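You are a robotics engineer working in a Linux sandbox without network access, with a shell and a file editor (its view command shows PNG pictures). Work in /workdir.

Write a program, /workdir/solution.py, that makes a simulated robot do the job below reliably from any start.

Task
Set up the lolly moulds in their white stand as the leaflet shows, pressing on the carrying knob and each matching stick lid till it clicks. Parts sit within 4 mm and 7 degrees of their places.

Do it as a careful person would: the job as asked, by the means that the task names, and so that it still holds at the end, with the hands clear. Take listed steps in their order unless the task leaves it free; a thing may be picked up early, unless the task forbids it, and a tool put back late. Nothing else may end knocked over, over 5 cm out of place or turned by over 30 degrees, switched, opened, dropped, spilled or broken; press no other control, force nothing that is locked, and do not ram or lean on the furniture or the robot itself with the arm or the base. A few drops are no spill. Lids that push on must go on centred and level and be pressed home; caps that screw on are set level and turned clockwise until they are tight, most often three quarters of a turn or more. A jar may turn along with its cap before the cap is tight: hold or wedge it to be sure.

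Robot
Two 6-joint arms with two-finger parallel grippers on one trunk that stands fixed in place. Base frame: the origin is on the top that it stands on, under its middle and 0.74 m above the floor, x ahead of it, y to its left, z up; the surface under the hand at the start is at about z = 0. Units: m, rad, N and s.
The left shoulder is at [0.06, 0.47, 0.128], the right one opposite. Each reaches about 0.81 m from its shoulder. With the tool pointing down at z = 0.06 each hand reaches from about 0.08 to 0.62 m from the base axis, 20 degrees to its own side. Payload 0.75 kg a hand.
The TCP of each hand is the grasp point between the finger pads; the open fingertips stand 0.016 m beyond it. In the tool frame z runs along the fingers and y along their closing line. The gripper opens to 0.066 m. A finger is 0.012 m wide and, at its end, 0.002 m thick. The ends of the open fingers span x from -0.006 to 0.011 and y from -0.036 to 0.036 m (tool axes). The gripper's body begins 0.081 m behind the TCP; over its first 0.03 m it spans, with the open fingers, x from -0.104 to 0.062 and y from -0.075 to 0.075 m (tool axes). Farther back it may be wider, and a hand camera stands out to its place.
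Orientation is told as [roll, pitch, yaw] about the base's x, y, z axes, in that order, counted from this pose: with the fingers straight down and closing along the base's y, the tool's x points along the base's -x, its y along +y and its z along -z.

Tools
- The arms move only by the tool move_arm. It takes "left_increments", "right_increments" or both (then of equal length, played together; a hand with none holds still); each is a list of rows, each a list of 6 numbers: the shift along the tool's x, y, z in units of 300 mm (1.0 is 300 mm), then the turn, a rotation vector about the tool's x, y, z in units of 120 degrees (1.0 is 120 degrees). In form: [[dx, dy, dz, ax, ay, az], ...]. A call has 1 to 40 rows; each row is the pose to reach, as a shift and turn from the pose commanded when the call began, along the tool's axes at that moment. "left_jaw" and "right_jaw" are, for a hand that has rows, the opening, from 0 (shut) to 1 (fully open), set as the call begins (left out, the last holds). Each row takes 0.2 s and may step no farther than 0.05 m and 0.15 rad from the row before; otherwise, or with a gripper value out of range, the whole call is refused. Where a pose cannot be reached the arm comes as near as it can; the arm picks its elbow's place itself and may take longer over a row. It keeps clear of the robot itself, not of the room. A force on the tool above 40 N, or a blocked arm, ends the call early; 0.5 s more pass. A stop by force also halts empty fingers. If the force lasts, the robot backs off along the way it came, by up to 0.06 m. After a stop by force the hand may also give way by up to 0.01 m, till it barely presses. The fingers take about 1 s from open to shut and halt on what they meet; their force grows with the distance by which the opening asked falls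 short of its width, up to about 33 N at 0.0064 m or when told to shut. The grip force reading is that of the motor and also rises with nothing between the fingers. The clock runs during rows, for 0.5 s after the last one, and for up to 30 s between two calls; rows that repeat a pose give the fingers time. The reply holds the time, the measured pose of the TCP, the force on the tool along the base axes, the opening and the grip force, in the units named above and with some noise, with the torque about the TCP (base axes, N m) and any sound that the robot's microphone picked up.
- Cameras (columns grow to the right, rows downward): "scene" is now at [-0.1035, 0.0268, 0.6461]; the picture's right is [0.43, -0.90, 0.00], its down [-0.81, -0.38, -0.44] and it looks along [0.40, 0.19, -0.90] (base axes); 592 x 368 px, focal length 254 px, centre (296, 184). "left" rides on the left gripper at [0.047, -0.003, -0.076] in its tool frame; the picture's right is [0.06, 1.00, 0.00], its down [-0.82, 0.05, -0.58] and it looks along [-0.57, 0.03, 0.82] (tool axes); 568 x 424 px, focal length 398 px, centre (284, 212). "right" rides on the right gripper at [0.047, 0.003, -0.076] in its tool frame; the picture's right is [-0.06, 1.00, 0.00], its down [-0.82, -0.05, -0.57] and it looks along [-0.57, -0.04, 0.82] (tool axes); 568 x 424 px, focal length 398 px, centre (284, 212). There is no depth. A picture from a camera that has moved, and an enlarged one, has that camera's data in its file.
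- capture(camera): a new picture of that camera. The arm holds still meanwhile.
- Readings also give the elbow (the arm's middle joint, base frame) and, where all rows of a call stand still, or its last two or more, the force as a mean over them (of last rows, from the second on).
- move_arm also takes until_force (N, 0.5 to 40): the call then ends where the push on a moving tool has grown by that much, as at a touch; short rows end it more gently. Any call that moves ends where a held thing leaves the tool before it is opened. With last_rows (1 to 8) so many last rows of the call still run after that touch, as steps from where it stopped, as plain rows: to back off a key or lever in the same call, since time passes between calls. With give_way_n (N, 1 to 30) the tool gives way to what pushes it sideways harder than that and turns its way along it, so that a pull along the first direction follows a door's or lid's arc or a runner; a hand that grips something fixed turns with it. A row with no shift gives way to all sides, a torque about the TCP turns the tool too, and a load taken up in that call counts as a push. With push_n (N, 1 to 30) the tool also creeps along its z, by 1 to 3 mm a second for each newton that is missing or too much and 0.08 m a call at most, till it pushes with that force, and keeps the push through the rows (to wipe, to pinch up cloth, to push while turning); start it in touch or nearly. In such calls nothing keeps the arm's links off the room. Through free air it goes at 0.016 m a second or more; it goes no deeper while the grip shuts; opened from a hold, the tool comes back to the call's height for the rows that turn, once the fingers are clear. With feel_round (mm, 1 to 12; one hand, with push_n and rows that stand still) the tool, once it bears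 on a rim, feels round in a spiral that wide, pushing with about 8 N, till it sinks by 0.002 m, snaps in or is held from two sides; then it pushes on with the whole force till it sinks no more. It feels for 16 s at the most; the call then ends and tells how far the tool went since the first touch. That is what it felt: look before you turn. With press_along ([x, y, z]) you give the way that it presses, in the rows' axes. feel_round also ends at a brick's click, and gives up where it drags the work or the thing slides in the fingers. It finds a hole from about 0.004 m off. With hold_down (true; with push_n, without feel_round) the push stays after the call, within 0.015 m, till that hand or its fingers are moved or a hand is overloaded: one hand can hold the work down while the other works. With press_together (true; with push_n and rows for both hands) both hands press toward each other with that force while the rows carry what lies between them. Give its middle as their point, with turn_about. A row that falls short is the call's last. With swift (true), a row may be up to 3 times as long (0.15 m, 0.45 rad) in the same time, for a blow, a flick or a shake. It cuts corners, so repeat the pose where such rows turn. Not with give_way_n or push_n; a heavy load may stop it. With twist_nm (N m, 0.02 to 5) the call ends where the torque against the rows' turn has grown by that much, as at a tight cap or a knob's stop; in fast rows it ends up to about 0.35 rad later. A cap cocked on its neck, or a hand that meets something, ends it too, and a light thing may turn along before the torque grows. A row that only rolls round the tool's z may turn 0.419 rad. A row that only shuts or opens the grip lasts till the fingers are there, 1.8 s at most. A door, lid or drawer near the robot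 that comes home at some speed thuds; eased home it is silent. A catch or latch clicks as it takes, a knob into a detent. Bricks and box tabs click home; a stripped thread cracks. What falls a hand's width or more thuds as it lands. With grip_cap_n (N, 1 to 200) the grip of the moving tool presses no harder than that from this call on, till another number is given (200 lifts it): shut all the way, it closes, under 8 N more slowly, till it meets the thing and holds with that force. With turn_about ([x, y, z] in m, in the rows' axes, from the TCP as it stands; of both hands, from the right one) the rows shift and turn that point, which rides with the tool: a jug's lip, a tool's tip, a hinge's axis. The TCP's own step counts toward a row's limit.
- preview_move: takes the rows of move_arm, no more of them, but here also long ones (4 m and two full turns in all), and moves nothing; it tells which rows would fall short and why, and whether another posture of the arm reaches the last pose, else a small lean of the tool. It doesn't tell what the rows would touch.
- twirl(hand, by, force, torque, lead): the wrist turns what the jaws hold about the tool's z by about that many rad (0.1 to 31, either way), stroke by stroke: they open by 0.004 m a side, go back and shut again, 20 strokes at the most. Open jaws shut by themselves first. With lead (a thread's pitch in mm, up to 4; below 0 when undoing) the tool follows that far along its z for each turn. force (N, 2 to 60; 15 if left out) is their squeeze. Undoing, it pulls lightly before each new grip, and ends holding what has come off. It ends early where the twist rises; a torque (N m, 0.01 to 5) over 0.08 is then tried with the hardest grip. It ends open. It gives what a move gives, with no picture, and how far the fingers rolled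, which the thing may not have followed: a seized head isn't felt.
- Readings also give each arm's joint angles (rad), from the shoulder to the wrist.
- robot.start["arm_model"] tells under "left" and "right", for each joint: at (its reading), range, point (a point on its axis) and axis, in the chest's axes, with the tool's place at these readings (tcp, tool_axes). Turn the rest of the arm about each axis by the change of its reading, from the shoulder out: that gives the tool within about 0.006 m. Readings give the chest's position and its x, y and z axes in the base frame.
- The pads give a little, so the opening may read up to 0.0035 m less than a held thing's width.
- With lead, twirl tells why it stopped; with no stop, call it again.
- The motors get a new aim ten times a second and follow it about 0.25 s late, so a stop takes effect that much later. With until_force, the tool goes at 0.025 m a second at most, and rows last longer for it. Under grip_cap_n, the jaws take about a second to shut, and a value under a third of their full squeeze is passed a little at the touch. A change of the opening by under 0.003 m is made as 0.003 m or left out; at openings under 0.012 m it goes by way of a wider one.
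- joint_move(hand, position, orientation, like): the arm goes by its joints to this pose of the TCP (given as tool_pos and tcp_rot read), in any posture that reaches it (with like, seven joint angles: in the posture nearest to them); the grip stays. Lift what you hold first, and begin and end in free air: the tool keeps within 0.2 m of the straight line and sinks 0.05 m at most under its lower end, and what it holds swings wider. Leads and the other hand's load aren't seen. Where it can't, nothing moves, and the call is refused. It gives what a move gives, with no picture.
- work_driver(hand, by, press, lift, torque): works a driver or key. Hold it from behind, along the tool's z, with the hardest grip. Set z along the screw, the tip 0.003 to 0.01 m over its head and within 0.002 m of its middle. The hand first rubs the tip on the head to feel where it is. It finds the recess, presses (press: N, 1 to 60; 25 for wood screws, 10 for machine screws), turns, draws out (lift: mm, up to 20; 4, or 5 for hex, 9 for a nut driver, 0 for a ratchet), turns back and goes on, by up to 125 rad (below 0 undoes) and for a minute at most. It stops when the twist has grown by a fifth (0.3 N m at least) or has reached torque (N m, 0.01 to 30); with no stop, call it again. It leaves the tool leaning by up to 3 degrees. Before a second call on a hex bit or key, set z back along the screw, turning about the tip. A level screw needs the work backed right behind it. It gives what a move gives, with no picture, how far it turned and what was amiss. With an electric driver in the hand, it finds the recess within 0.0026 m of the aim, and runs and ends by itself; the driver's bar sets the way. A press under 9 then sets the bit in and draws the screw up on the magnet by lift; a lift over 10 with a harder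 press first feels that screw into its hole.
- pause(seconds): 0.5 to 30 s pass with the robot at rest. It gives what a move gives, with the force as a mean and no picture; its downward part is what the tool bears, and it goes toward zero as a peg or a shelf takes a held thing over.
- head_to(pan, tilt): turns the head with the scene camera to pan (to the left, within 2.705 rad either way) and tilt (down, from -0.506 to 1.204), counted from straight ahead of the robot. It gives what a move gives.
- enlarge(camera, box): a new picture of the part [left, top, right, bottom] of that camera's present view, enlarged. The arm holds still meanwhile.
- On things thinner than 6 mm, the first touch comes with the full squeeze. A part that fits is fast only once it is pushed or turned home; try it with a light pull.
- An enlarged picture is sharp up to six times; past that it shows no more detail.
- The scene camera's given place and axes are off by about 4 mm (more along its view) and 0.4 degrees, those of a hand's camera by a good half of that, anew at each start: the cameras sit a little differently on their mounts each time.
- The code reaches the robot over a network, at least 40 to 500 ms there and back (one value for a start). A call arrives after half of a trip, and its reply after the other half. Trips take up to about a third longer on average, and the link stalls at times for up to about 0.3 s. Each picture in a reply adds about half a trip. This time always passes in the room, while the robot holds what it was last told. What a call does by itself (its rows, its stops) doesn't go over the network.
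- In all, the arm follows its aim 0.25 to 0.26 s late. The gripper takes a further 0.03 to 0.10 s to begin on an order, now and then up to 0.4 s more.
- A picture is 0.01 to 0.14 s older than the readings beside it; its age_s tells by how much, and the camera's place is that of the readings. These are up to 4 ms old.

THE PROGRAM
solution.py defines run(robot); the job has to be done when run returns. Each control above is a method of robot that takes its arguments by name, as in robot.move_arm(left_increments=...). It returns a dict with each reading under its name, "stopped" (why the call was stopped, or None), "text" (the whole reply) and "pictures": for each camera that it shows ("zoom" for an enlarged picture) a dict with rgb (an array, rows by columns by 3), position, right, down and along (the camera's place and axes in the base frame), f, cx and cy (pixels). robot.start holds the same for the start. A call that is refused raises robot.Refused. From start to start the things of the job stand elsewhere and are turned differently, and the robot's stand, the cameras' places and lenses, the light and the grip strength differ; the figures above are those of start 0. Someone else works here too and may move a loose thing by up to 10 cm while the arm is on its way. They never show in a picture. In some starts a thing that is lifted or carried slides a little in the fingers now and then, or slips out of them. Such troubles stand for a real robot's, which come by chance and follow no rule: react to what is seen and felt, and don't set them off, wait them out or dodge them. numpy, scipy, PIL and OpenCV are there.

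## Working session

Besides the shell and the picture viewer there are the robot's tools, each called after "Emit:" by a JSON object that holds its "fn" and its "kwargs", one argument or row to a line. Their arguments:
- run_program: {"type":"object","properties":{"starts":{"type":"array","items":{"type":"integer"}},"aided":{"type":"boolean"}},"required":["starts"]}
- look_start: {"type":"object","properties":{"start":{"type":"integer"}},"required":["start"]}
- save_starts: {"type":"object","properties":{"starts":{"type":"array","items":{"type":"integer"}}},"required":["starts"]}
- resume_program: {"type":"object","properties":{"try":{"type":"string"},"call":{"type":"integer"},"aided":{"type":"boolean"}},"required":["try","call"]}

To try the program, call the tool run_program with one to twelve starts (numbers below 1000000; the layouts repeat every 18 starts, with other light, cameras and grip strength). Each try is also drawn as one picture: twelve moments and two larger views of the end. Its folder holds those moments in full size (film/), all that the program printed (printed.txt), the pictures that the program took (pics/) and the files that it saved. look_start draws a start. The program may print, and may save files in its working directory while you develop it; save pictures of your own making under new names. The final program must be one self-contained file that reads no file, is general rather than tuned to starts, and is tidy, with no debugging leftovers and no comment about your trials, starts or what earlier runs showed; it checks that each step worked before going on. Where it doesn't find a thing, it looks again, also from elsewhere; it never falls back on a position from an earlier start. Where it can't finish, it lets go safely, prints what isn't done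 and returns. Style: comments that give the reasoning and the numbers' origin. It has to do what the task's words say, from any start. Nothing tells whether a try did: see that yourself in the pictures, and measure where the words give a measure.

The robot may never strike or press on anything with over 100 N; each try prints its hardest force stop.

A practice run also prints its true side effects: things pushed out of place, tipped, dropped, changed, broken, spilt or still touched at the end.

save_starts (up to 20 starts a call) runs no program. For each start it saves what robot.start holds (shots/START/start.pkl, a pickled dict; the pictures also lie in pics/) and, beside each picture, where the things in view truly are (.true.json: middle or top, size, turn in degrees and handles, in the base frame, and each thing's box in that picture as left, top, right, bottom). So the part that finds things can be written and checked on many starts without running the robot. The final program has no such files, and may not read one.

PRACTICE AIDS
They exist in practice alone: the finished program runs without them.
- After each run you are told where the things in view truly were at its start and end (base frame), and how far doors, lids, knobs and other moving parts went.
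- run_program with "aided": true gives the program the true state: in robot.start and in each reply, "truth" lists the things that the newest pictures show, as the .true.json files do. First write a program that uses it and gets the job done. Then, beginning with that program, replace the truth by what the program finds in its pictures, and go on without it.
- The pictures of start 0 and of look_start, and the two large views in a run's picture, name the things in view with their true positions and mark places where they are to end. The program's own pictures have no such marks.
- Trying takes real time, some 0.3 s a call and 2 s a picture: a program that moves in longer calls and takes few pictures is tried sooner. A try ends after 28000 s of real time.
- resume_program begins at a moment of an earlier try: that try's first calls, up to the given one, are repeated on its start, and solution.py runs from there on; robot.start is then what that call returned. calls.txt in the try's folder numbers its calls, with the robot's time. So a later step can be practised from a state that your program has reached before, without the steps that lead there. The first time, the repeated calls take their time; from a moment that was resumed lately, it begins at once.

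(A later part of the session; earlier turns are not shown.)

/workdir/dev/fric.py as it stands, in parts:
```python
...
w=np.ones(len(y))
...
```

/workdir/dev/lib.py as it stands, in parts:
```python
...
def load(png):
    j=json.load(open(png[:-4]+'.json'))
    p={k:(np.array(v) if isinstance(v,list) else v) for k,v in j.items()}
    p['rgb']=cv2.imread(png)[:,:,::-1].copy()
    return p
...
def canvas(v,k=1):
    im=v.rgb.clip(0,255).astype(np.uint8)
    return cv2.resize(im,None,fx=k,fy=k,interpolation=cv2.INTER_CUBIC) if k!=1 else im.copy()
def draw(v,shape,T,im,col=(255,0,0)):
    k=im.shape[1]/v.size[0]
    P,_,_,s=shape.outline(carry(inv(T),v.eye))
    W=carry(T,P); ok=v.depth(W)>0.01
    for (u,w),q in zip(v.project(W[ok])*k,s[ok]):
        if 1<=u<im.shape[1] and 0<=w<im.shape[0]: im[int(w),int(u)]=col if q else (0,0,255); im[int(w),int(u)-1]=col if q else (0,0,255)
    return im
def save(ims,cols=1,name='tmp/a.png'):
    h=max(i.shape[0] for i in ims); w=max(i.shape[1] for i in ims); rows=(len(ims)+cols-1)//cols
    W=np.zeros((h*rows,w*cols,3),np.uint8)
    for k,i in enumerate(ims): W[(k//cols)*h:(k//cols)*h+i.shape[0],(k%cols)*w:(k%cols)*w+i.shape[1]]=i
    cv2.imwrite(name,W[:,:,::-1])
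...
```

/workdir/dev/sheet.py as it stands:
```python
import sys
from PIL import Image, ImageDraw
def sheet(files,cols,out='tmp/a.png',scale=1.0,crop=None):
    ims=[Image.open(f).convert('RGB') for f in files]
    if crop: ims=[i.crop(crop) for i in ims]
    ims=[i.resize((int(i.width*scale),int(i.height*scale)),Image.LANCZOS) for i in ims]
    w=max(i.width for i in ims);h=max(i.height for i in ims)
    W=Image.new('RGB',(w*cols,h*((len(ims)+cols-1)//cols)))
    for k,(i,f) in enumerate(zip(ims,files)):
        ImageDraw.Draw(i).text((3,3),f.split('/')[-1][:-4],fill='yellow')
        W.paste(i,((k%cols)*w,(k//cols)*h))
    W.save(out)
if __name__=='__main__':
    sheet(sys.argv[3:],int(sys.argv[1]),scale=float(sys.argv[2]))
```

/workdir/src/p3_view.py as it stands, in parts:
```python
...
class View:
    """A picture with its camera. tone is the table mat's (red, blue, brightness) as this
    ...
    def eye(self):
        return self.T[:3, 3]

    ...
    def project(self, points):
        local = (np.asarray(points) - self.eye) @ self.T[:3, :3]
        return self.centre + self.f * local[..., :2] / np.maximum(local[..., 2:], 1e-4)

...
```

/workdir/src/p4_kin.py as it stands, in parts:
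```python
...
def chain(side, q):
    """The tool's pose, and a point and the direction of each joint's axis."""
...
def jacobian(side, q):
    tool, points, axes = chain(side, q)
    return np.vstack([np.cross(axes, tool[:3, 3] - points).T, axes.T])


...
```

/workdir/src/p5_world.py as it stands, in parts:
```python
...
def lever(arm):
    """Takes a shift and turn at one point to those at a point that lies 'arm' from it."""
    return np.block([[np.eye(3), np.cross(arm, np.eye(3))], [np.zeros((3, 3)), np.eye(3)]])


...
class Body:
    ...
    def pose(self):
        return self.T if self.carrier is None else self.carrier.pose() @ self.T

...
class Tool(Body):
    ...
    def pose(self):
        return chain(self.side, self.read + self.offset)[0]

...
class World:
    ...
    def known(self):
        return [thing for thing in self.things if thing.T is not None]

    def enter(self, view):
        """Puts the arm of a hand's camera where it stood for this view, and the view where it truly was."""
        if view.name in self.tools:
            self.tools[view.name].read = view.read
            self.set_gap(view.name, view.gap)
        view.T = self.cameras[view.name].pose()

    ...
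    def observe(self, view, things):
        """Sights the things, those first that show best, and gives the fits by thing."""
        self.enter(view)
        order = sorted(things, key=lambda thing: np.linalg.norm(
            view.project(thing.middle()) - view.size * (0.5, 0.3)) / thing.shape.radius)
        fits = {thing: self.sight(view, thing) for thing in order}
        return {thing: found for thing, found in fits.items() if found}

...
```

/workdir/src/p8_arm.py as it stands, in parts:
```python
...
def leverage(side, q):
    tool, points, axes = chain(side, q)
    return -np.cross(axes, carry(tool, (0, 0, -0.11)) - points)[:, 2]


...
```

Emit:
{"fn": "run_program", "kwargs": {
  "starts": [1,3,2,5]
}}

```text
start 1: the program ran to its end; ended at 170 s after 63 calls; force stops 0; side effects: lolly knob is still touched; picture: runs/012_start1/film.png
truly, at the start (base frame, m): lolly stand middle [0.233, -0.045, 0.032], turned 91.0 degrees; pink lolly mould middle [0.227, 0.086, 0.043], turned -73.0 degrees; yellow lolly mould middle [0.102, -0.037, 0.043], turned 3.0 degrees; teal lolly mould middle [0.309, 0.101, 0.043], turned 170.0 degrees; teal lolly mould middle [0.021, 0.22, 0.043], turned -143.0 degrees; yellow lolly mould middle [0.394, 0.095, 0.043], turned 100.0 degrees; pink lolly mould middle [0.181, 0.224, 0.043], turned -81.0 degrees; pink stick lid middle [0.377, -0.321, 0.017], turned -113.0 degrees; yellow stick lid middle [0.301, -0.394, 0.017], turned 36.0 degrees; teal stick lid middle [0.134, -0.263, 0.017], turned 10.0 degrees; teal stick lid middle [0.106, -0.111, 0.017], turned -127.0 degrees; yellow stick lid middle [0.22, -0.305, 0.017], turned 23.0 degrees; pink stick lid middle [0.383, -0.125, 0.017], turned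 166.0 degrees; carrying knob middle [0.084, -0.188, 0.014], turned 41.0 degrees; drying holder middle [0.289, -0.199, 0.035], turned -87.0 degrees; guide post middle [0.359, -0.463, 0.099], turned -87.0 degrees
truly, at the end (base frame, m): lolly stand middle [0.233, -0.045, 0.032], turned 91.0 degrees; pink lolly mould middle [0.227, 0.086, 0.043], turned -73.0 degrees; yellow lolly mould middle [0.102, -0.037, 0.043], turned 3.0 degrees; teal lolly mould middle [0.309, 0.101, 0.043], turned 170.0 degrees; teal lolly mould middle [0.021, 0.22, 0.043], turned -143.0 degrees; yellow lolly mould middle [0.394, 0.095, 0.043], turned 100.0 degrees; pink lolly mould middle [0.181, 0.224, 0.043], turned -81.0 degrees; pink stick lid middle [0.377, -0.321, 0.017], turned -113.0 degrees; yellow stick lid middle [0.301, -0.394, 0.017], turned 36.0 degrees; teal stick lid middle [0.134, -0.263, 0.017], turned 10.0 degrees; teal stick lid middle [0.106, -0.111, 0.017], turned -127.0 degrees; yellow stick lid middle [0.22, -0.305, 0.017], turned 23.0 degrees; pink stick lid middle [0.383, -0.125, 0.017], turned 166.0 degrees; carrying knob middle [0.246, -0.065, 0.102], turned -9.0 degrees; drying holder middle [0.289, -0.199, 0.035], turned -87.0 degrees; guide post middle [0.359, -0.463, 0.099], turned -87.0 degrees
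Traceback (most recent call last):
  File "solution.py", line 1855, in g
    rep = f(**k); _st['calls'] += 1
Refused: row 1 steps farther than a row can; nothing moved

start 3: the program ran to its end; ended at 93 s after 34 calls; force stops 0; side effects: lolly knob is still touched; picture: runs/012_start3/film.png
truly, at the start (base frame, m): lolly stand middle [0.284, -0.014, 0.032], turned -82.0 degrees; pink lolly mould middle [0.246, 0.22, 0.043], turned 75.0 degrees; yellow lolly mould middle [0.411, 0.056, 0.043], turned 5.0 degrees; teal lolly mould middle [0.127, -0.009, 0.043], turned 36.0 degrees; teal lolly mould middle [0.307, 0.408, 0.043], turned 57.0 degrees; yellow lolly mould middle [0.426, 0.213, 0.043], turned 45.0 degrees; pink lolly mould middle [0.06, 0.277, 0.043], turned 164.0 degrees; pink stick lid middle [0.112, -0.072, 0.017], turned 88.0 degrees; yellow stick lid middle [0.164, -0.153, 0.017], turned -104.0 degrees; teal stick lid middle [0.262, -0.143, 0.017], turned 145.0 degrees; teal stick lid middle [0.279, -0.284, 0.017], turned -79.0 degrees; yellow stick lid middle [0.375, -0.291, 0.017], turned -36.0 degrees; pink stick lid middle [0.103, -0.173, 0.017], turned -61.0 degrees; carrying knob middle [0.144, -0.268, 0.014], turned -158.0 degrees; drying holder middle [0.315, -0.201, 0.035], turned -82.0 degrees; lolly set leaflet middle [0.579, 0.034, 0.133], turned -89.0 degrees
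truly, at the end (base frame, m): lolly stand middle [0.284, -0.014, 0.032], turned -82.0 degrees; pink lolly mould middle [0.246, 0.22, 0.043], turned 75.0 degrees; yellow lolly mould middle [0.411, 0.056, 0.043], turned 5.0 degrees; teal lolly mould middle [0.127, -0.009, 0.043], turned 36.0 degrees; teal lolly mould middle [0.307, 0.408, 0.043], turned 57.0 degrees; yellow lolly mould middle [0.426, 0.213, 0.043], turned 45.0 degrees; pink lolly mould middle [0.06, 0.277, 0.043], turned 164.0 degrees; pink stick lid middle [0.112, -0.072, 0.017], turned 88.0 degrees; yellow stick lid middle [0.164, -0.153, 0.017], turned -104.0 degrees; teal stick lid middle [0.262, -0.143, 0.017], turned 145.0 degrees; teal stick lid middle [0.279, -0.284, 0.017], turned -79.0 degrees; yellow stick lid middle [0.375, -0.291, 0.017], turned -36.0 degrees; pink stick lid middle [0.103, -0.173, 0.017], turned -61.0 degrees; carrying knob middle [0.276, -0.001, 0.183], turned -143.0 degrees; drying holder middle [0.315, -0.201, 0.035], turned -82.0 degrees; lolly set leaflet middle [0.579, 0.034, 0.133], turned -89.0 degrees
Not done: the white knob doesn't show in the right hand

start 2: the program ran to its end; ended at 87 s after 34 calls; force stops 0; side effects: lolly knob is still touched; picture: runs/012_start2/film.png
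truly, at the start (base frame, m): lolly stand middle [0.135, 0.212, 0.032], turned -83.0 degrees; pink lolly mould middle [0.346, 0.308, 0.043], turned 100.0 degrees; yellow lolly mould middle [0.195, 0.399, 0.043], turned 96.0 degrees; teal lolly mould middle [0.302, 0.37, 0.043], turned 78.0 degrees; teal lolly mould middle [0.3, 0.464, 0.043], turned -54.0 degrees; yellow lolly mould middle [0.29, 0.538, 0.043], turned 20.0 degrees; pink lolly mould middle [0.274, 0.223, 0.043], turned 54.0 degrees; pink stick lid middle [0.411, -0.082, 0.017], turned 123.0 degrees; yellow stick lid middle [0.329, -0.089, 0.017], turned -180.0 degrees; teal stick lid middle [0.133, 0.032, 0.017], turned 52.0 degrees; teal stick lid middle [0.409, 0.11, 0.017], turned 43.0 degrees; yellow stick lid middle [0.392, 0.186, 0.017], turned -142.0 degrees; pink stick lid middle [0.187, -0.11, 0.017], turned -36.0 degrees; carrying knob middle [0.337, 0.107, 0.013], turned 108.0 degrees; pressing board middle [0.423, -0.5, 0.021], turned -90.0 degrees; guide post middle [0.363, -0.302, 0.099], turned -90.0 degrees
truly, at the end (base frame, m): lolly stand middle [0.135, 0.212, 0.032], turned -83.0 degrees; pink lolly mould middle [0.346, 0.308, 0.043], turned 100.0 degrees; yellow lolly mould middle [0.195, 0.399, 0.043], turned 96.0 degrees; teal lolly mould middle [0.302, 0.37, 0.043], turned 78.0 degrees; teal lolly mould middle [0.3, 0.464, 0.043], turned -54.0 degrees; yellow lolly mould middle [0.29, 0.538, 0.043], turned 20.0 degrees; pink lolly mould middle [0.274, 0.223, 0.043], turned 54.0 degrees; pink stick lid middle [0.411, -0.082, 0.017], turned 123.0 degrees; yellow stick lid middle [0.329, -0.089, 0.017], turned -180.0 degrees; teal stick lid middle [0.133, 0.032, 0.017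], turned 52.0 degrees; yellow stick lid middle [0.392, 0.186, 0.017], turned -142.0 degrees; pink stick lid middle [0.187, -0.11, 0.017], turned -36.0 degrees; carrying knob middle [0.214, 0.009, 0.18], turned 77.0 degrees; drying holder middle [0.308, 0.03, 0.035], turned -90.0 degrees; guide post middle [0.363, -0.238, 0.099], turned -90.0 degrees; drip tray middle [0.233, -0.25, 0.012], turned -90.0 degrees
Not done: the white knob doesn't show in the left hand

start 5: the program ran to its end; ended at 436 s after 256 calls; force stops 1, the hardest at 40 N; side effects: lolly lid2 is still touched; picture: runs/012_start5/film.png
truly, at the start (base frame, m): lolly stand middle [0.375, 0.169, 0.032], turned 152.0 degrees; pink lolly mould middle [0.574, 0.428, 0.043], turned -10.0 degrees; yellow lolly mould middle [0.395, 0.43, 0.043], turned 71.0 degrees; teal lolly mould middle [0.398, 0.336, 0.043], turned 28.0 degrees; teal lolly mould middle [0.236, 0.414, 0.043], turned -58.0 degrees; yellow lolly mould middle [0.224, 0.259, 0.043], turned 86.0 degrees; pink lolly mould middle [0.324, 0.346, 0.043], turned 105.0 degrees; pink stick lid middle [0.33, -0.105, 0.017], turned -89.0 degrees; yellow stick lid middle [0.146, 0.038, 0.017], turned 148.0 degrees; teal stick lid middle [0.428, -0.177, 0.017], turned 122.0 degrees; teal stick lid middle [0.48, -0.112, 0.017], turned 39.0 degrees; yellow stick lid middle [0.174, -0.083, 0.017], turned 65.0 degrees; pink stick lid middle [0.312, -0.205, 0.017], turned 83.0 degrees; carrying knob middle [0.259, -0.112, 0.014], turned -28.0 degrees; drying holder middle [0.35, -0.038, 0.035], turned -91.0 degrees; guide post middle [0.413, -0.288, 0.099], turned -90.0 degrees
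truly, at the end (base frame, m): lolly stand middle [0.369, 0.162, 0.032], turned 151.0 degrees; pink lolly mould middle [0.434, 0.175, 0.049], turned -29.0 degrees; yellow lolly mould middle [0.371, 0.101, 0.093], turned -30.0 degrees; teal lolly mould middle [0.407, 0.109, 0.076], turned -27.0 degrees; teal lolly mould middle [0.346, 0.223, 0.049], turned 151.0 degrees; yellow lolly mould middle [0.39, 0.199, 0.049], turned -29.0 degrees; pink lolly mould middle [0.303, 0.149, 0.049], turned -29.0 degrees; pink stick lid middle [0.33, -0.105, 0.017], turned -89.0 degrees; yellow stick lid middle [0.146, 0.038, 0.017], turned 148.0 degrees; teal stick lid middle [0.394, 0.086, 0.131], turned 150.0 degrees; teal stick lid middle [0.48, -0.112, 0.017], turned 39.0 degrees; yellow stick lid middle [0.174, -0.083, 0.017], turned 65.0 degrees; pink stick lid middle [0.312, -0.205, 0.017], turned 83.0 degrees; carrying knob middle [0.369, 0.162, 0.102], turned -71.0 degrees; drying holder middle [0.35, -0.038, 0.035], turned -91.0 degrees; lolly set leaflet middle [0.623, 0.146, 0.133], turned -91.0 degrees
Not done: the left arm was stopped in row 9 (left hand): the force on the tool passed its limit at 40 N (the readings are from after the stop); the commanded pose is now the measured one
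```

```bash
cd /workdir; sed -n '/knob puL/,$p' runs/012_start1/log.txt | cut -c1-170 | head -50; echo; sed -n '/survey/,$p' runs/012_start2/log.txt | cut -c1-170; python3 dev/sheet.py 4 0.62 runs/012_start2/o03[034]* runs/012_start3/o03[034]* runs/012_start1/o0[56]*
```

```text
[44 133s] white knob puL(z92 w28 a15 c0.3)
[45 136s]      mv l len 64 err [-0.7 -0.2 -1. ] 0.2deg F [-3.5 11.   0.3]
[46 137s]    look left 7 S white knob: 0.88  [ 0.1 -0.1  0.1][ 0.   0.  -0.1]
[47 139s]    look scene 7 S white knob: 0.67  [-0.1 -0.1  0.3][0.1 0.  0. ]
[48 141s]      mv l len 15 err [-0.7  0.3 -1.1] 0.1deg F [  4.7 -11.3   2.7]
[49 142s]    look left 7 S white knob: 0.86  [-0.1 -0.   0.2][ 0.   0.  -0.1]
[50 143s]    look scene 7 S white knob: 0.81  [-0.1 -0.   0.2][ 0.  0. -0.]
[51 144s]      mv l len 1 err [-2.8  1.4  1. ] 0.3deg F [-2.4  4.8 -0.5]
[52 145s]      mv l len 2 err [-0.1  0.7  0.3] 0.3deg F [-0.2 -1.3 -1.1]
[53 147s]      mv l len 15 err [ 2.3 -3.1  6.6] 1.1deg F [-1.1  0.7  8. ]
[54 148s]    look scene 7 S white knob: 0.94 MOVED [ 2.   1.7 -1.1][-0.4  2.3  0.1]
[55 163s]    reply None F [ 1.6 -8.7 11.9] {'the left tool went since the first touch': [0.0, -0.0007, -0.0014]}
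[56 167s]      mv l len 11 err [  6.4 -10.   10.1] 4.3deg F [ 0.5 -3.6  2.1]
[57 168s]      press F [-4.6 10.4 -0.4] tool [ 12.5 -22.4   4. ] [-1.8 -0.8  1.3]
[58 169s]      press F [-2.7  6.3 14.7] tool [ 13.3 -21.   -1.5] [0.7 0.6 0.8]
[59 170s]      press F [ 2.3 -6.5 29.8] tool [ 13.  -20.4  -1.6] [0.6 0.3 0.6]
[60 171s]      press F [ 0.9 -4.7 20.1] tool [ 12.8 -19.9  -1.8] [0.1 0.1 0.3]
[61 173s]      press F [-2.3  4.2 28.2] tool [ 12.5 -19.6  -1.9] [0.2 0.1 0.1]
[62 174s]    look scene 7 S white knob: 0.61  [-0.   0.3 -0.4][-4.  -2.2 -0.9]
[62 174s] Traceback (most recent call last):
  File "solution.py", line 1918, in run
    try: _run(_Robot(robot))
         ~~~~^^^^^^^^^^^^^^^
  File "solution.py", line 1837, in run
    Job(robot).work()
    ~~~~~~~~~~~~~~~^^
  File "solution.py", line 1831, in work
    self.bring(kind, colour, seat)
    ~~~~~~~~~~^^^^^^^^^^^^^^^^^^^^
  File "solution.py", line 1821, in bring
    return self.put(part, step, seat)
           ~~~~~~~~^^^^^^^^^^^^^^^^^^
  File "solution.py", line 1869, in g
    r = f(self, *a, **k)
  File "solution.py", line 1793, in put
    arm.relax()
    ~~~~~~~~~^^
  File "solution.py", line 1597, in relax
    self.send([chain(self.side, self.command_for(self.q))[0]] * 2)
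    ~~~~~~~~~^^^^^^^^^^^^^^^^^^^^^^^^^^^^^^^^^^^^^^^^^^^^^^^^^^^^^
  File "solution.py", line 1869, in g
    r = f(self, *a, **k)
  File "solution.py", line 1500, in send
    reply = self.robot.move_arm(**options)
  File "solution.py", line 1855, in g
    rep = f(**k); _st['calls'] += 1
           ~~~~~~~~~~~~^^

[21 74s] survey: missing [] [-1.3  0.3 -0.7  2.7 -0.4 -2.3] [-1.7 -0.7  0.5  3.4  1.9  0.4] walls [np.float64(0.6800000000000003), np.float64(0.7750000000000004)]
[21 79s] white knob piL(z38 w18 a90 c4.7)
[22 92s]      mv l len 412 err [-1.4 -1.1 -2. ] 0.6deg F [1.9 0.1 2.6]
[23 93s]    look left 4  white knob: 0.99  [-0.1  1.7 -0.2][-0.2 -0.5 -0.1]
[24 94s]      mv l len 52 err [ 0.4  1.2 -0.5] 0.3deg F [ 1.3 -0.1  3. ]
[25 95s]    look left 4  white knob: 0.95  [-0.3 -0.1  0.2][ 0.3 -0.3 -0. ]
[26 95s]      mv l len 7 err [0.4 0.6 0.2] 0.2deg F [-3.6  5.4  0.8]
[27 96s]      mv l len 28 err [-0.7  1.  -0.8] 0.2deg F [-0.2  0.8  1.6]
[28 98s]      jaws l 0 -> 17.4 30.5
[29 100s]      mv l len 90 err [-0.  -1.3  0.5] 0.2deg F [ 0.3 -0.9 -4.9]
[30 101s]    look left 2  white knob: 0.88  [-0.   0.6 -0.6][-0.1  0.5  0.8]
[30 101s] white knob taR(z92 w28 a45 c4.4)
[31 106s]      mv l len 159 err [-0.   0.2 -0.2] 0.4deg F [ 4.5 -6.7  1.1]
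[32 111s]      mv r len 415 err [0.5 1.1 0.6] 0.3deg F [0.5 0.3 2.7]
[33 113s]    look left 2  white knob: 0.92  [ 0.1  0.  -0. ][-0.1  0.1  0. ]
[34 114s]    look right 2 S white knob: unseen
[34 114s] SETBACK the white knob doesn't show in the left hand
[34 114s] end
```

View /workdir/tmp/a.png

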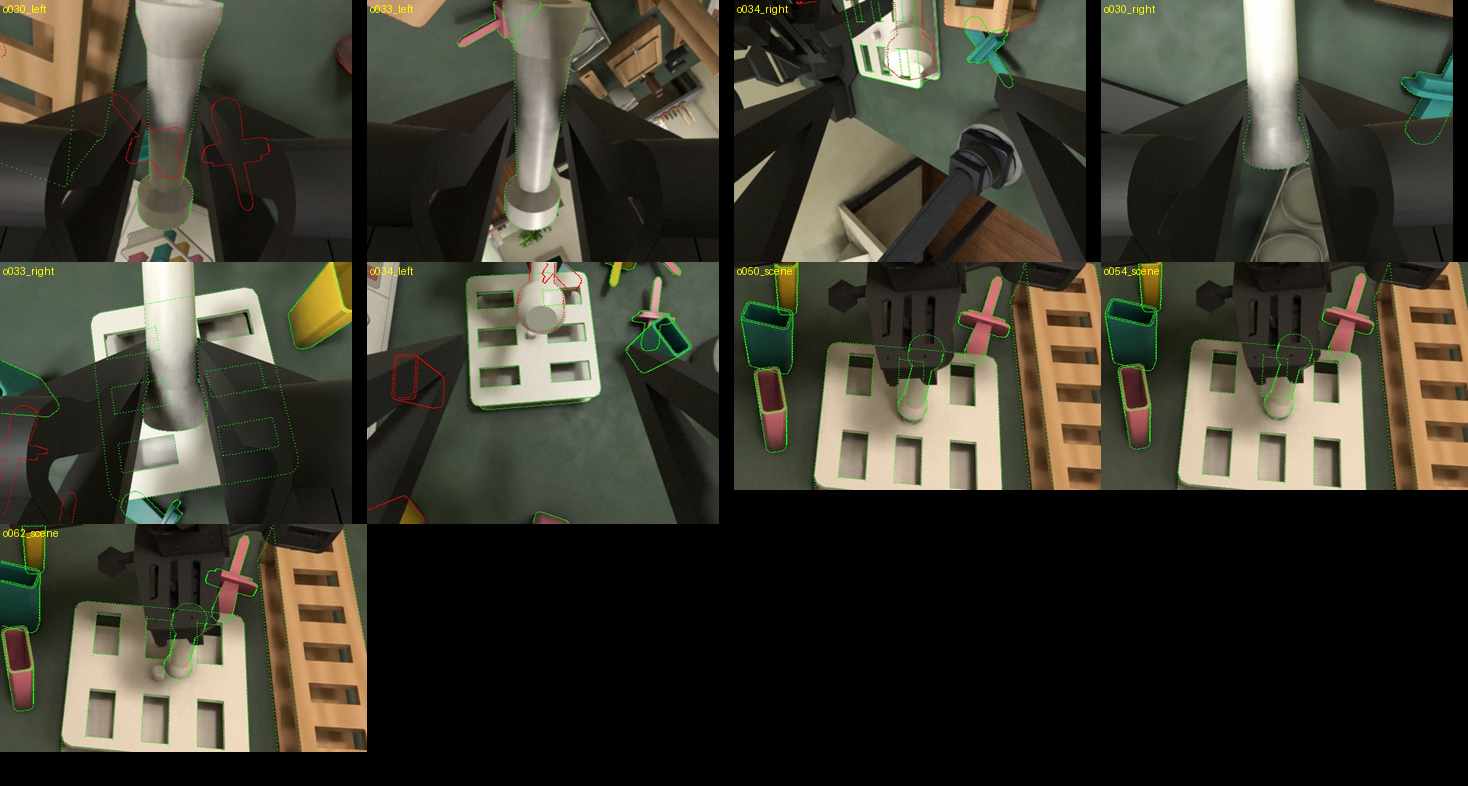

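```bash
cd /workdir; cat > dev/stiff.py <<'E'
import sys; sys.path[:0]=['dev']
from lib import *
np.set_printoptions(precision=1,suppress=True,linewidth=170)
rows=[]
for f in sum([glob.glob(a+'/sends.pkl') for a in sys.argv[1:]],[]):
    for m in pickle.load(open(f,'rb')):
        m['g']=(f,m['side'],m['epoch']); rows.append(m)
G=sorted({m['g'] for m in rows}); print(len(rows),len(G))
A=[];y=[];Js=[]
for m in rows:
    c=m['raw']
    if c is None: continue
    T=chain(m['side'],c)[0]; K=np.linalg.solve(jacobian(m['side'],c),lever(T[:3,3]-np.array([.3,0,.2]))); lev=leverage(m['side'],m['read']); tq=jacobian(m['side'],m['read']).T@m['wrench']
    for j in range(6):
        a=np.zeros(12+6*len(G)); a[j]=lev[j]; a[6+j]=tq[j]; g=G.index(m['g']); a[12+6*g:18+6*g]=K[j]
        A.append(a); y.append((m['read']-c)[j]*1000); Js.append(j)
A=np.array(A);y=np.array(y);Js=np.array(Js); w=np.ones(len(y))
for it in range(4):
    c=np.linalg.solve(A.T@(A*w[:,None])+1e-4*np.eye(A.shape[1]),A.T@(y*w)); r=y-A@c; w=1/(1+(r/6)**2)
print('SAG',c[:6]);print('K',1000/c[6:12]); print('rms',np.array([r[Js==j].std() for j in range(6)]),'mad',np.array([1.48*np.median(abs(r[Js==j])) for j in range(6)]))
print('diff rms',np.array([1.48*np.median(abs(np.diff(r[Js==j])))/1.41 for j in range(6)]))
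print('torque sd',np.array([A[Js==j,6+j].std() for j in range(6)])*100)
E
python3 dev/stiff.py 'runs/012_start*'; python3 dev/fric.py 'runs/012_start*' 2>/dev/null | head -9;  grep -v "look\|jaws" runs/012_start5/log.txt | sed -n '/knob puL/,$p' | cut -c1-140 | awk '/pu[LR]\(/{p=1} /pi[LR]\(/{p=0} p' | head -90
```

```text
242 11
SAG [  0.   32.3  28.8 104.2  97.9  -0. ]
K [ 128.   229.   231.6  177.  5320.4   21.2]
rms [3.9 7.2 4.5 3.5 4.3 4.5] mad [4.  6.3 4.2 2.5 3.5 3.8]
diff rms [2.8 5.5 3.6 2.5 3.4 4.2]
torque sd [ 35.5 245.9 207.7  18.9  92.9   6.5]
178 10
SAG [  0.   39.2  29.2 126.9  74.4  -0. ]
DRAG [4.5 0.1 8.7 1.4 1.5 3.9]
LOADED [ 0.  23.  -2.6  0.   0.   0. ]
0 94 rms 2.4 extra drag by size [-0.7  1.3  1.5 -0.2] by group [-0.8  1. ]
1 111 rms 3.1 extra drag by size [-2.9  0.8 -0.1 -0.5] by group [-1.9  0.3  0.8]
2 126 rms 5.3 extra drag by size [-2.7 -0.1  1.2  0.4] by group [-1.3  0.1  0.9]
3 50 rms 3.8 extra drag by size [-0.  -1.3 -1.4  2. ] by group []
4 136 rms 3.2 extra drag by size [ 0.4  0.5 -0.1 -0.3] by group [-0.7  0.1 -0.2  0.3]
[46 125s] white knob puL(z92 w28 a0 c0.0)
[47 127s]      mv l len 236 err [ 0.5  2.6 -0.8] 0.6deg F [-6.1  5.6 -0.1]
[50 130s]      mv l len 15 err [-0.5 -0.6  5. ] 0.7deg F [ 3.8 -2.7  3. ]
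[53 133s]      mv l len 8 err [-0.9  0.1  3. ] 0.5deg F [ 1.3 -0.9  1.8]
[54 134s]      mv l len 16 err [ 0.7  0.9 -4.4] 0.6deg F [ 2.6 -1.6 10.7]
[55 135s]      mv l len 1 err [1.  0.3 0.1] 0.2deg F [-0.3 -0.4 12.2]
[56 137s]      HEARD snap
[56 137s]      press F [ 0.1  0.  19.2] tool [ 1.6  1.1 -0.6] [0.5 0.3 0.3]
[59 140s]      mv l len 60 err [ 0.5 -0.1 -6.6] 0.9deg F [ 0.3 -0.1 -3.1]
[69 153s] teal mould puL(z74 w24 a14 c0.3)
[70 156s]      mv l len 219 err [-1.4 -0.4  0.2] 0.5deg F [ 7.3 -9.6  2.1]
[73 159s]      mv l len 13 err [-0.5 -0.5 -1. ] 0.4deg F [  7.8 -10.1   1.1]
[76 162s]      mv l len 1 err [-2.4  2.5  1. ] 0.4deg F [-3.4  4.3 -4.4]
[77 163s]      mv l len 3 err [-0.7  0.7  0.8] 0.3deg F [-2.4  3.5 -1.6]
[78 163s]      mv l len 1 err [ 0.7 -0.9 -0.1] 0.4deg F [ 3.7 -4.7 -0.4]
[79 164s]      mv l len 1 err [-0.4  0.3  0.4] 0.2deg F [-0.4  0.6 -1.1]
[80 166s]      mv l len 15 err [ 0.7 -3.4  6.6] 1.0deg F [-0.5 -1.4 11.7]
[82 176s]    reply stopped in row 10 (left hand): it sank and bears again, or is held from two sides; the commanded pose is now the measured
[83 178s]      mv l len 36 err [ 8.1 19.5  2.5] 3.2deg F [4.4 3.7 9.4]
[86 181s]      mv l len 60 err [-5.2  5.  -5.4] 2.3deg F [-6.7  9.7 -2.6]
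[97 194s] yellow mould puL(z75 w24 a0 c1.0)
[98 198s]      mv l len 307 err [-0.1 -1.4  0.2] 0.7deg F [ 0.2 -0.2  2.5]
[101 201s]      mv l len 4 err [0.5 1.5 0.3] 0.4deg F [ 3.6 -3.3 -0.1]
[102 202s]      mv l len 14 err [ 0.8  0.  -0. ] 0.2deg F [ 1.1 -1.4  2. ]
[105 204s]      mv l len 2 err [-3.   0.9 -3.9] 0.5deg F [-3.6  3.6 -1.9]
[106 205s]      mv l len 4 err [-0.7  0.4 -1.5] 0.7deg F [ 1.5 -1.  -3.3]
[107 206s]      mv l len 1 err [-0.6  1.   0.3] 0.4deg F [-0.1  0.8 -3.4]
[108 206s]      mv l len 1 err [ 0.3 -0.4  0.3] 0.2deg F [ 1.8 -1.4 -1.9]
[109 208s]      mv l len 12 err [ 2.1 -3.   7.5] 0.7deg F [ 1.9 -2.5 11.5]
[111 225s]    reply None F [ 5.4 -4.7  9. ] {'the left tool went since the first touch': [0.0029, 0.0007, -0.0022]}
[112 228s]      mv l len 41 err [  9.  -12.1  35. ] 6.2deg F [-3.1  4.1 28.4]
[115 231s]      mv l len 60 err [ 3.7 -3.2  7.1] 3.1deg F [ 0.7  0.1 -3.8]
[126 244s] pink mould puL(z76 w48 a0 c1.4)
[127 248s]      mv l len 193 err [ 0.8  0.1 -0.2] 0.4deg F [ 1.3 -0.9  2.5]
[130 250s]      mv l len 2 err [-1.8  3.  -4. ] 0.8deg F [-4.3  5.7 -2.5]
[131 251s]      mv l len 4 err [ 1.8 -0.8  1.4] 0.3deg F [ 3.8 -3.8 -0.3]
[132 252s]      mv l len 2 err [ 0.3 -0.3  0.1] 0.4deg F [ 2.3 -1.2 -1.5]
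[133 253s]      mv l len 16 err [ 1.5 -0.7  2.1] 0.5deg F [ 1.5 -0.3  2.9]
[136 255s]      mv l len 6 err [ 0.5 -0.7  1.8] 0.4deg F [ 3.2 -4.2  0.7]
[137 256s]      mv l len 1 err [-0.6  0.5 -1.1] 0.3deg F [ 5.5 -5.8  0.7]
[138 258s]      mv l len 14 err [-0.  -0.9 -0.1] 0.2deg F [ 0.7 -0.7  2.7]
[139 259s]      mv l len 36 err [-0.1 -0.3  0.8] 0.3deg F [ 0.9 -0.3  3.2]
[142 262s]      mv l len 60 err [ 0.3 -0.6 -0. ] 0.2deg F [ 0.1 -0.2 -3.4]
[153 277s] pink mould puL(z75 w24 a15 c0.6)
[154 281s]      mv l len 299 err [-0.9 -0.4 -1.4] 0.4deg F [-0.1  0.4  1.7]
[157 284s]      mv l len 2 err [-0.1  1.3 -2. ] 0.4deg F [-0.6  0.9  2. ]
[158 285s]      mv l len 12 err [ 1.1 -0.2  1.9] 0.4deg F [ 0.3 -0.8  2.5]
[161 288s]      mv l len 1 err [-0.   1.8 -0.9] 0.3deg F [-1.4  0.6  1.8]
[162 288s]      mv l len 1 err [-0.6  0.9 -2.1] 0.4deg F [-4.5  2.6 -0.5]
[163 289s]      mv l len 1 err [ 0.6 -0.8 -0. ] 0.3deg F [-1.4  0.9  1.5]
[164 290s]      mv l len 1 err [ 0.2 -0.7 -0.1] 0.2deg F [-1.   0.3  0.7]
[165 291s]      mv l len 14 err [0.9 0.2 2.4] 0.4deg F [ 0.6 -1.   2.6]
[166 294s]      mv l len 38 err [-0.6 -0.9  2.4] 0.2deg F [-1.3  0.5  4.5]
[169 298s]      mv l len 60 err [-0.2 -1.8  2.5] 0.4deg F [ 1.6 -1.  -3.2]
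[179 312s] yellow mould puL(z75 w24 a0 c1.0)
[180 318s]      mv l len 174 err [0.3 0.9 0.1] 0.2deg F [ 0.4 -0.4  2.4]
[183 322s]      mv l len 16 err [0.8 0.  0. ] 0.1deg F [ 1.4 -0.4  3.5]
[186 325s]      mv l len 2 err [-3.2  2.2 -4.3] 1.0deg F [-6.   4.7 -1.1]
[187 326s]      mv l len 4 err [ 1.5 -1.   1.4] 0.6deg F [ 5.9 -5.7 -0.4]
[188 327s]      mv l len 2 err [-0.   0.3  0.3] 0.3deg F [ 3.3 -2.3 -1. ]
[189 329s]      mv l len 15 err [-0.4 -1.3  1.6] 0.1deg F [-0.5 -0.1  2.5]
[190 331s]      mv l len 38 err [-0.5 -0.2  1.7] 0.4deg F [0.1 1.  4.6]
[193 334s]      mv l len 60 err [ 1.  -1.   0.9] 0.4deg F [-0.4  0.1 -3.7]
[203 350s] teal mould puL(z74 w24 a1 c0.9)
[204 355s]      mv l len 211 err [-0.4 -0.1 -0.9] 0.3deg F [-5.2  4.4 -2.1]
[207 358s]      mv l len 2 err [-0.3 -0.5  0.1] 0.2deg F [-2.7  2.7 -1.3]
[208 359s]      mv l len 13 err [-0.1  0.3 -0.6] 0.2deg F [ 0.2 -0.3  2.4]
[211 363s]      mv l len 1 err [ 0.8  1.2 -0.4] 0.2deg F [ 0.4 -0.3  1.8]
[212 363s]      mv l len 1 err [ 0.3  1.1 -0.2] 0.2deg F [0.6 0.  1.9]
[213 364s]      mv l len 1 err [ 0.3  0.9 -0.2] 0.5deg F [ 1.  -0.3  2.6]
[214 365s]      mv l len 1 err [-0.7 -1.2 -0.1] 0.4deg F [-1.1 -0.8  1.9]
[215 366s]      mv l len 1 err [-0.7 -0.2 -1.2] 0.3deg F [-1.5  1.3  1. ]
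[216 367s]      mv l len 1 err [-0.6 -0.2 -0.8] 0.3deg F [-1.2  1.6  1.7]
[217 369s]      mv l len 11 err [0.3 0.4 2.3] 0.5deg F [ 4.  -3.8  0.9]
[218 373s]      mv l len 38 err [0.  0.1 1.3] 0.1deg F [-0.6 -0.3  1.4]
[221 376s]      mv l len 60 err [1.1 0.1 2.1] 0.4deg F [-0.2  1.3 -3.9]
[223 381s]      mv l len 297 err [-1.1 -0.6  2.6] 0.7deg F [-0.5 -0.6 -3.1]
[248 417s] teal lid puL(z16 w11 a1 c1.3)
[249 424s]      mv l len 213 err [ 0.5 -0.5 -0.8] 0.5deg F [-8.   8.8  0. ]
[252 427s]      mv l len 2 err [ 1.1  1.3 -0.6] 0.6deg F [-7.7  9.3 -0.3]
[253 431s]      mv l len 58 err [ 0.7 -9.5 31.4] 4.3deg F [ 3.6 -7.  28.3]
[256 437s]    reply stopped in row 9 (left hand): the force on the tool passed its limit at 40 N (the readings are from after the stop); the
[256 437s] SETBACK the left arm was stopped in row 9 (left hand): the force on the tool passed its limit at 40 N (the readings are from afte
[256 437s] end
```

```bash
cd /workdir; python3 - <<'E'
import sys; sys.path[:0]=['dev']
from lib import *
np.set_printoptions(precision=1,suppress=True,linewidth=190,formatter={'float':lambda x:'%6.1f'%x})
S=[m for m in pickle.load(open('runs/012_start5/sends.pkl','rb')) if m['side']=='left']
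pr=None
for k,m in enumerate(S):
    if pr is not None and (22<k<32 or 84<k<104):
        print(k,'dc',(m['raw']-pr['raw'])[:5]*1000,'dr',(m['read']-pr['read'])[:5]*1000,'lag',(m['read']-m['raw'])[:5]*1000,'tq',(jacobian('left',m['read']).T@m['wrench'])[:5]*10)
    pr=m
E
```

```text
23 dc [   3.0    3.3   17.9    0.9  -21.9] dr [   0.1   -0.4   18.1    4.7  -21.1] lag [  -5.4   21.8    5.2    2.3    1.9] tq [  -6.4   -4.5  -21.8   -2.3  -11.9]
24 dc [  12.1   38.6   71.9    2.4  -90.2] dr [  12.1   23.6   70.9    1.4  -88.4] lag [  -5.4    6.7    4.1    1.4    3.7] tq [  -0.6  -10.4   -9.4    0.4    0.1]
25 dc [  -0.0   -0.0    0.0   -0.0   -0.0] dr [   2.7    0.5    1.9    1.0   -5.1] lag [  -2.7    7.2    6.0    2.4   -1.5] tq [   0.1  -12.4  -16.7    0.2   -5.0]
26 dc [ -25.0  -67.5 -217.6  -10.4  251.0] dr [ -17.1  -45.0 -206.4   -9.8  254.6] lag [   5.3   29.7   17.2    3.0    2.1] tq [   3.5   12.0    8.7    0.6   -1.8]
27 dc [-430.8  360.3 -548.0   74.9   74.6] dr [-434.5  359.8 -549.3   74.7   68.4] lag [   1.5   29.1   15.9    2.8   -4.0] tq [  -5.9   -6.7  -28.4    1.2  -22.6]
28 dc [  -3.1   -4.6   53.7   10.1  -56.4] dr [  -0.7   -0.1   48.5   -0.8  -53.1] lag [   3.9   33.6   10.7   -8.1   -0.7] tq [  -5.4   -4.1  -29.5    0.4  -24.8]
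29 dc [   3.5   12.5  -21.7   -5.0   21.2] dr [   0.3   -0.7   -1.8    3.4   15.2] lag [   0.8   20.4   30.6    0.3   -6.7] tq [   2.8   20.0   22.5   -2.7    9.0]
30 dc [  -0.8   -3.7    5.9    1.3  -17.2] dr [  -0.2    0.1   -2.4   -0.3   -5.7] lag [   1.5   24.2   22.2   -1.3    4.8] tq [   2.8    8.1   13.9   -0.1    8.7]
31 dc [  -0.1    0.0   -0.7    0.4   -2.7] dr [   0.5   -0.9    1.3   -0.6  -12.2] lag [   2.0   23.3   24.3   -2.4   -4.7] tq [  -2.5    3.3  -10.6    0.4  -11.3]
85 dc [-602.4 -227.7  450.1  -38.4 -245.1] dr [-602.9 -225.7  402.2   -7.0 -233.7] lag [  -1.3   -9.8    8.0  -11.0  -39.7] tq [   0.4   -7.8   -4.1    0.3    1.1]
86 dc [  -4.9   -0.4    1.2   14.0   -7.2] dr [  -2.1    2.6    1.6   10.7   -3.9] lag [   1.5   -6.7    8.4  -14.3  -36.4] tq [   0.5   -9.0   -3.1   -0.7    2.8]
87 dc [  19.1    9.0   31.4  -22.6  -36.2] dr [   7.9    9.8   21.5  -17.4  -32.8] lag [  -9.6   -5.9   -1.6   -9.1  -33.0] tq [  -1.3  -11.2   -8.5   -1.8   -1.0]
88 dc [  -4.6    0.2   -3.6    9.5    8.0] dr [   0.2    1.0    0.6    2.5    7.7] lag [  -4.9   -5.1    2.6  -16.1  -33.3] tq [  -0.4   -9.5   -2.6   -2.1    1.8]
89 dc [   1.4    0.3    0.7   -9.6   -6.8] dr [   0.4    2.9    2.1   -3.5   -2.4] lag [  -5.8   -2.6    4.0   -9.9  -29.0] tq [  -3.4    2.5   14.6    1.4   10.7]
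90 dc [   0.2    0.8    0.8   -1.9   -4.7] dr [   0.8    0.3    0.4   -6.6   -9.9] lag [  -5.3   -3.1    3.7  -14.6  -34.3] tq [  -0.4   -6.1    0.7   -0.3    4.2]
91 dc [   0.4    0.1    0.2    4.6    6.0] dr [   0.1    0.4    0.1   -0.2    1.7] lag [  -5.5   -2.8    3.6  -19.3  -38.6] tq [  -2.2   -4.4   -0.6   -1.3    1.2]
92 dc [   0.0    3.6   39.7   -0.1  -47.6] dr [  -0.1    1.4   34.5    3.4  -42.6] lag [  -5.7   -5.1   -1.6  -15.9  -33.5] tq [  -1.4  -11.8   -9.8   -2.9   -1.6]
93 dc [   1.7   27.2   80.2   -7.7 -109.4] dr [  -1.1   33.1   71.2  -11.6  -99.9] lag [  -8.4    0.8  -10.7  -19.8  -24.0] tq [  -1.5  -19.0   -7.3   -1.6    4.2]
94 dc [  -6.1  -12.5  -13.5   -1.6    8.8] dr [   0.3    0.0   -0.4    0.0    0.4] lag [  -2.0   13.3    2.5  -18.1  -32.4] tq [   6.3    1.5   -1.2    2.7   -1.5]
95 dc [   0.0   -0.0    0.0    0.0    0.0] dr [  -0.2   -0.3    0.0    0.1   -2.6] lag [  -2.2   13.1    2.6  -18.1  -35.0] tq [   1.5    4.4   -3.3    0.1   -3.9]
96 dc [  36.9  -53.7 -139.7   12.7  175.1] dr [  31.6  -54.2 -119.1   10.5  168.6] lag [  -7.5   12.6   23.2  -20.2  -41.5] tq [   0.1   15.0    4.7    0.8   -3.9]
97 dc [-401.3 -665.8  731.0  268.7  -31.2] dr [-396.8 -680.6  738.2  292.5  -58.4] lag [  -3.0   -2.2   30.4    3.6  -68.7] tq [   2.3    0.2  -16.2    0.5   -9.8]
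98 dc [  12.7   60.6  148.0   -1.1 -190.1] dr [   3.3   63.8  132.5    0.4 -186.3] lag [ -12.4    0.9   14.9    5.1  -64.9] tq [  -1.9   -8.2   -8.7   -0.8    0.8]
99 dc [   3.0    7.5   19.5   -6.3  -28.3] dr [   1.6    7.2   21.0   -5.0  -32.2] lag [ -13.8    0.7   16.3    6.5  -68.9] tq [  -1.7   -9.0  -13.1   -0.3   -1.7]
100 dc [   1.6   42.5   62.0    0.2 -102.4] dr [   5.0   50.7   56.3   -2.0 -105.7] lag [ -10.4    8.8   10.6    4.3  -72.2] tq [  -0.8   -5.5   -9.8   -0.3   -2.7]
101 dc [  -0.0    0.0   -0.0   -0.0   -0.0] dr [   1.4    2.5    0.5   -1.3    0.5] lag [  -8.9   11.3   11.1    3.0  -71.7] tq [  -2.2  -12.7  -17.8   -1.8   -2.3]
102 dc [   3.4  -97.8 -216.7   -2.4  291.5] dr [   2.1 -108.7 -182.8   -2.2  291.2] lag [ -10.2    0.4   45.1    3.2  -72.0] tq [  -0.6   10.0   10.5   -1.4   -0.7]
103 dc [ 215.7  527.7 -545.3    6.6   40.2] dr [ 218.7  514.6 -579.2   -3.8   66.1] lag [  -7.2  -12.7   11.1   -7.2  -46.1] tq [  -0.2   -9.2   -7.6    1.0   -0.2]
```

```bash
cd /workdir; grep "look" runs/012_start5/log.txt | sed -n '/^\[69/,/^\[111/p;/^\[7[0-9]/p;/^\[81/p;/^\[9[7-9]/p;/^\[10[0-9]/p;/^\[110/p' | cut -c1-150 | uniq; cat > dev/rep.py <<'E'
import sys; sys.path[:0]=['dev']
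from lib import *
_start=pickle.load(open('/workdir/shots/0/start.pkl','rb'))
def state(f):
    D=pickle.load(open(f,'rb')); W=World(_start); S=D['world']; W.P=S['P'].astype(float); W.mounts=S['mounts']
    for b,(T,c) in zip(W.bodies,S['bodies']): b.T=T; b.carrier=None if c is None else W.bodies[c]
    for s,(r,o) in S['tools'].items(): W.tools[s].read=r; W.tools[s].offset=o
    pic=dict(D['pic']); pic['rgb']=cv2.imdecode(pic['rgb'],1); v=View(pic,D['name'],D['tone']); v.live=True; v.read=D['read']; v.gap=D['gap']
    W.enter(v)
    return W,v,(W.things[D['part']] if D['part'] is not None else None)
def crop(W,v,part,things,k=3,r=70,at=None):
    im=canvas(v,k)
    for t in things:
        if t.T is not None: draw(v,t.shape,t.pose(),im,(0,255,0) if t is part else (255,0,0))
    u=(v.project(part.pose()[:3,3] if at is None else at)*k).astype(int); r*=k
    im=cv2.copyMakeBorder(im,r,r,r,r,0); u=np.clip(u,0,v.size*k)
    return im[u[1]:u[1]+2*r,u[0]:u[0]+2*r]
if __name__=='__main__':
    ims=[]
    for f in sys.argv[2:]:
        W,v,part=state(f'runs/{sys.argv[1]}/s{int(f):03d}.pkl'); W.observe(v,W.known()); ims.append(crop(W,v,part,[part,W.stand],r=55))
    save(ims,4)
E
python3 dev/rep.py 012_start5 74 75 81 99 103 104 110 134
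```

```text
[69 153s]    look left 3 S teal mould: 0.90  [ 2.1 -0.   1.5][ 0.1  1.  -0.1]
[71 157s]    look left 4 S teal mould: 0.83  [ 0.  -1.4 -0. ][ 1.  -0.   0.3]
[72 158s]    look scene 4 S teal mould: 0.92  [-0.2  0.3  0.1][-0.2 -0.3  0.3]
[74 160s]    look left 3 S teal mould: 0.82  [ 0.1  0.4 -0. ][-0.2  0.1 -0.2]
[75 161s]    look scene 4 S teal mould: 0.87  [-0.   0.2  0.1][-0.1  0.   0. ]
[81 167s]    look scene 5 S teal mould: 0.84  [-0.1  0.2  0.4][-0.2  0.2 -0. ]
[87 181s]    look left 2 S white stand: 0.66 MOVED [-5.4 -2.1  0. ][ 0.  -0.  -1.1]; teal mould: unseen
[89 188s]    look left 3  yellow mould: 0.99  [-0.7 -0.1 -0.1][-0.1  0.   0. ]
[91 190s]    look left 3  yellow mould: 0.98  [-0.4  0.1 -0.1][-0.   0.1  0. ]
[97 194s]    look left 3  yellow mould: 0.90  [ 0.2 -0.5  1.1][ 0.3  0.1 -0.1]
[99 199s]    look left 4 S yellow mould: 0.73  [-0.3 -0.2  0.2][ 0.1 -0.   0. ]
[100 199s]    look scene 6 S yellow mould: 0.75  [ 0.3  0.2 -0.9][-0.1 -0.2 -0.1]
[103 202s]    look left 4 S yellow mould: 0.81  [-0.2  0.   0.3][-0.  0.  0.]
[104 203s]    look scene 6 S yellow mould: 0.76  [ 0.2  0.1 -0.2][-0.1  0.2 -0.1]
[110 209s]    look scene 5 S yellow mould: 0.77  [-0.1  0.1 -0.2][ 0.  -0.2 -0. ]
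[116 231s]    look left 2  yellow mould: unseen
[118 237s]    look left 6 S pink mould: 0.97  [ 0.2  0.3 -0.1][ 0.1 -0.   0.2]
[120 239s]    look left 4 S pink mould: 0.87  [ 0.4  0.1 -0. ][-0.  -0.2  0.2]
[126 244s]    look left 5 S pink mould: 0.88  [ 0.9 -0.6  1.4][0.3 0.5 0. ]
[128 249s]    look left 2  pink mould: 0.78  [-0.9  0.7  0.7][-0.5 -0.3 -0.2]
[129 249s]    look scene 4 S pink mould: 0.81  [ 0.6 -0.3 -1.3][ 0.1  0.1 -0. ]
[134 254s]    look left 2  pink mould: 0.79  [-0.3  0.2  0.4][-0.1 -0.1 -0.1]
[135 254s]    look scene 3 S pink mould: 0.80  [ 0.  -0.  -0.3][-0.  -0.1 -0. ]
[143 262s]    look left 2  pink mould: 0.88  [-0.4  1.9 -0.7][-0.1 -0.2  0.3]
[146 272s]    look left 1  pink mould: 0.83  [-1.2  0.   0.1][-0.1 -0.1 -0.5]
[148 273s]    look left 1  pink mould: 0.89  [-0.5 -0.1  0. ][-0.  -0.  -0.2]
[153 277s]    look left 1  pink mould: 0.90  [-2.4  0.2  0.3][-0.1 -0.4 -0.1]
[155 282s]    look left 3 S pink mould: 0.94  [-0.1  0.   0.1][-0.   0.1  0.1]
[156 283s]    look scene 5 S pink mould: 0.79  [ 0.5 -0.4 -1.1][ 0.2 -0.1  0.3]
[159 285s]    look left 3 S pink mould: 0.93  [-0.1  0.1  0.1][-0.1  0.1 -0.1]
[160 286s]    look scene 5 S pink mould: 0.64  [ 0.1 -0.  -0.2][-0.  -0.   0.1]
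[170 298s]    look left 3 S pink mould: 0.92  [-0.3  0.3 -0.2][-0.5 -0.4 -0.2]
[172 305s]    look left 5 S yellow mould: 0.98  [-0.2  0.  -0. ][-0.1  0.  -0. ]
[174 307s]    look left 2 S yellow mould: 0.99  [-0.2  0.  -0.1][-0.1  0.1  0. ]
[179 312s]    look left 3 S yellow mould: 0.95  [-0.6 -0.   1. ][-0.   0.2 -0.1]
[181 319s]    look left 5 S yellow mould: 0.74  [-1.4  0.3  1. ][-0.2 -0.1  0.7]
[182 320s]    look scene 5 S yellow mould: 0.74  [ 1.1 -0.  -1.8][-0.1  0.3 -0.2]
[184 323s]    look left 4 S yellow mould: 0.85  [-0.3  0.3  0.2][-0.2 -0.1  0.3]
[185 324s]    look scene 5 S yellow mould: 0.84  [ 0.2  0.  -0.3][-0.1  0.1 -0.1]
[194 335s]    look left 5 S yellow mould: 0.99  [-2.3  1.4 -0.1][ 0.4  0.8 -0.6]
[196 342s]    look left 1  teal mould: 0.96  [-0.2 -0.6  0.1][ 0.4 -0.3  0.4]
[198 343s]    look left 1  teal mould: 0.96  [-0.1 -0.1 -0. ][ 0.3 -0.   0.1]
[203 350s]    look left 1  teal mould: 0.92  [-1.7 -0.9  0.7][ 0.5 -0.  -0.3]
[205 356s]    look left 3  teal mould: 0.89  [-0.9  0.6  0.6][-0.3 -0.4  0.3]
[206 357s]    look scene 6 S teal mould: 0.85  [ 0.5 -0.3 -0.8][0.1 0.1 0.1]
[209 360s]    look left 3  teal mould: 0.93 MOVED [-2.4  1.8  1.8][-1.2 -1.1  0.4]
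[210 361s]    look scene 6 S teal mould: 0.93  [ 1.5 -1.  -1.7][0.3 0.4 0.6]
[222 377s]    look left 3  teal mould: 0.99  [-0.3  0.2 -0.5][-0.3 -0.4 -0. ]
[225 385s]    look right 3  teal lid: 0.98  [ 1.2  0.5 -0.4][-0.4  1.7 -0.3]
[227 387s]    look right 2  teal lid: 0.93  [0.  0.1 0.1][-0.4  1.  -0.2]
[232 392s]    look right 3  teal lid: 1.00  [-0.4  0.1 -0.8][-0.8 -1.4  0. ]
[235 401s]    look right 5 S teal lid: 0.94  [-0.3 -0.   0.1][-0.3 -0.  -0. ]
[236 402s]    look left 3  teal lid: 0.99  [ 0.5 -0.1 -0.7][-0.5  0.1 -0. ]
[238 404s]    look left 3  teal lid: 0.98  [ 0.2  0.  -0.2][-0.1 -0.3  0. ]
[246 413s]    look left 2  teal lid: 0.88  [-1.4 -0.3 -1.3][ 0.6  0.  -0.7]
[247 414s]    look right 5 S teal lid: 0.98  [-0.4 -0.1  0.8][0.2 0.2 0.3]
[250 425s]    look left 4 S teal lid: 0.93  [ 0.1  0.  -0. ][-0.1  0.   0. ]
[251 426s]    look scene 9 S teal lid: 0.71  [ 0.1 -0.2 -0.4][ 0.1 -0.   0.3]
[254 431s]    look left 4 S teal lid: 0.91 MOVED [ 0.6  0.8 -2.1][-4.7 -2.2 -0.4]
[255 433s]    look scene 9 S teal lid: 0.65  [ 0.4 -0.   0.5][ 0.   2.9 -0.4]
```

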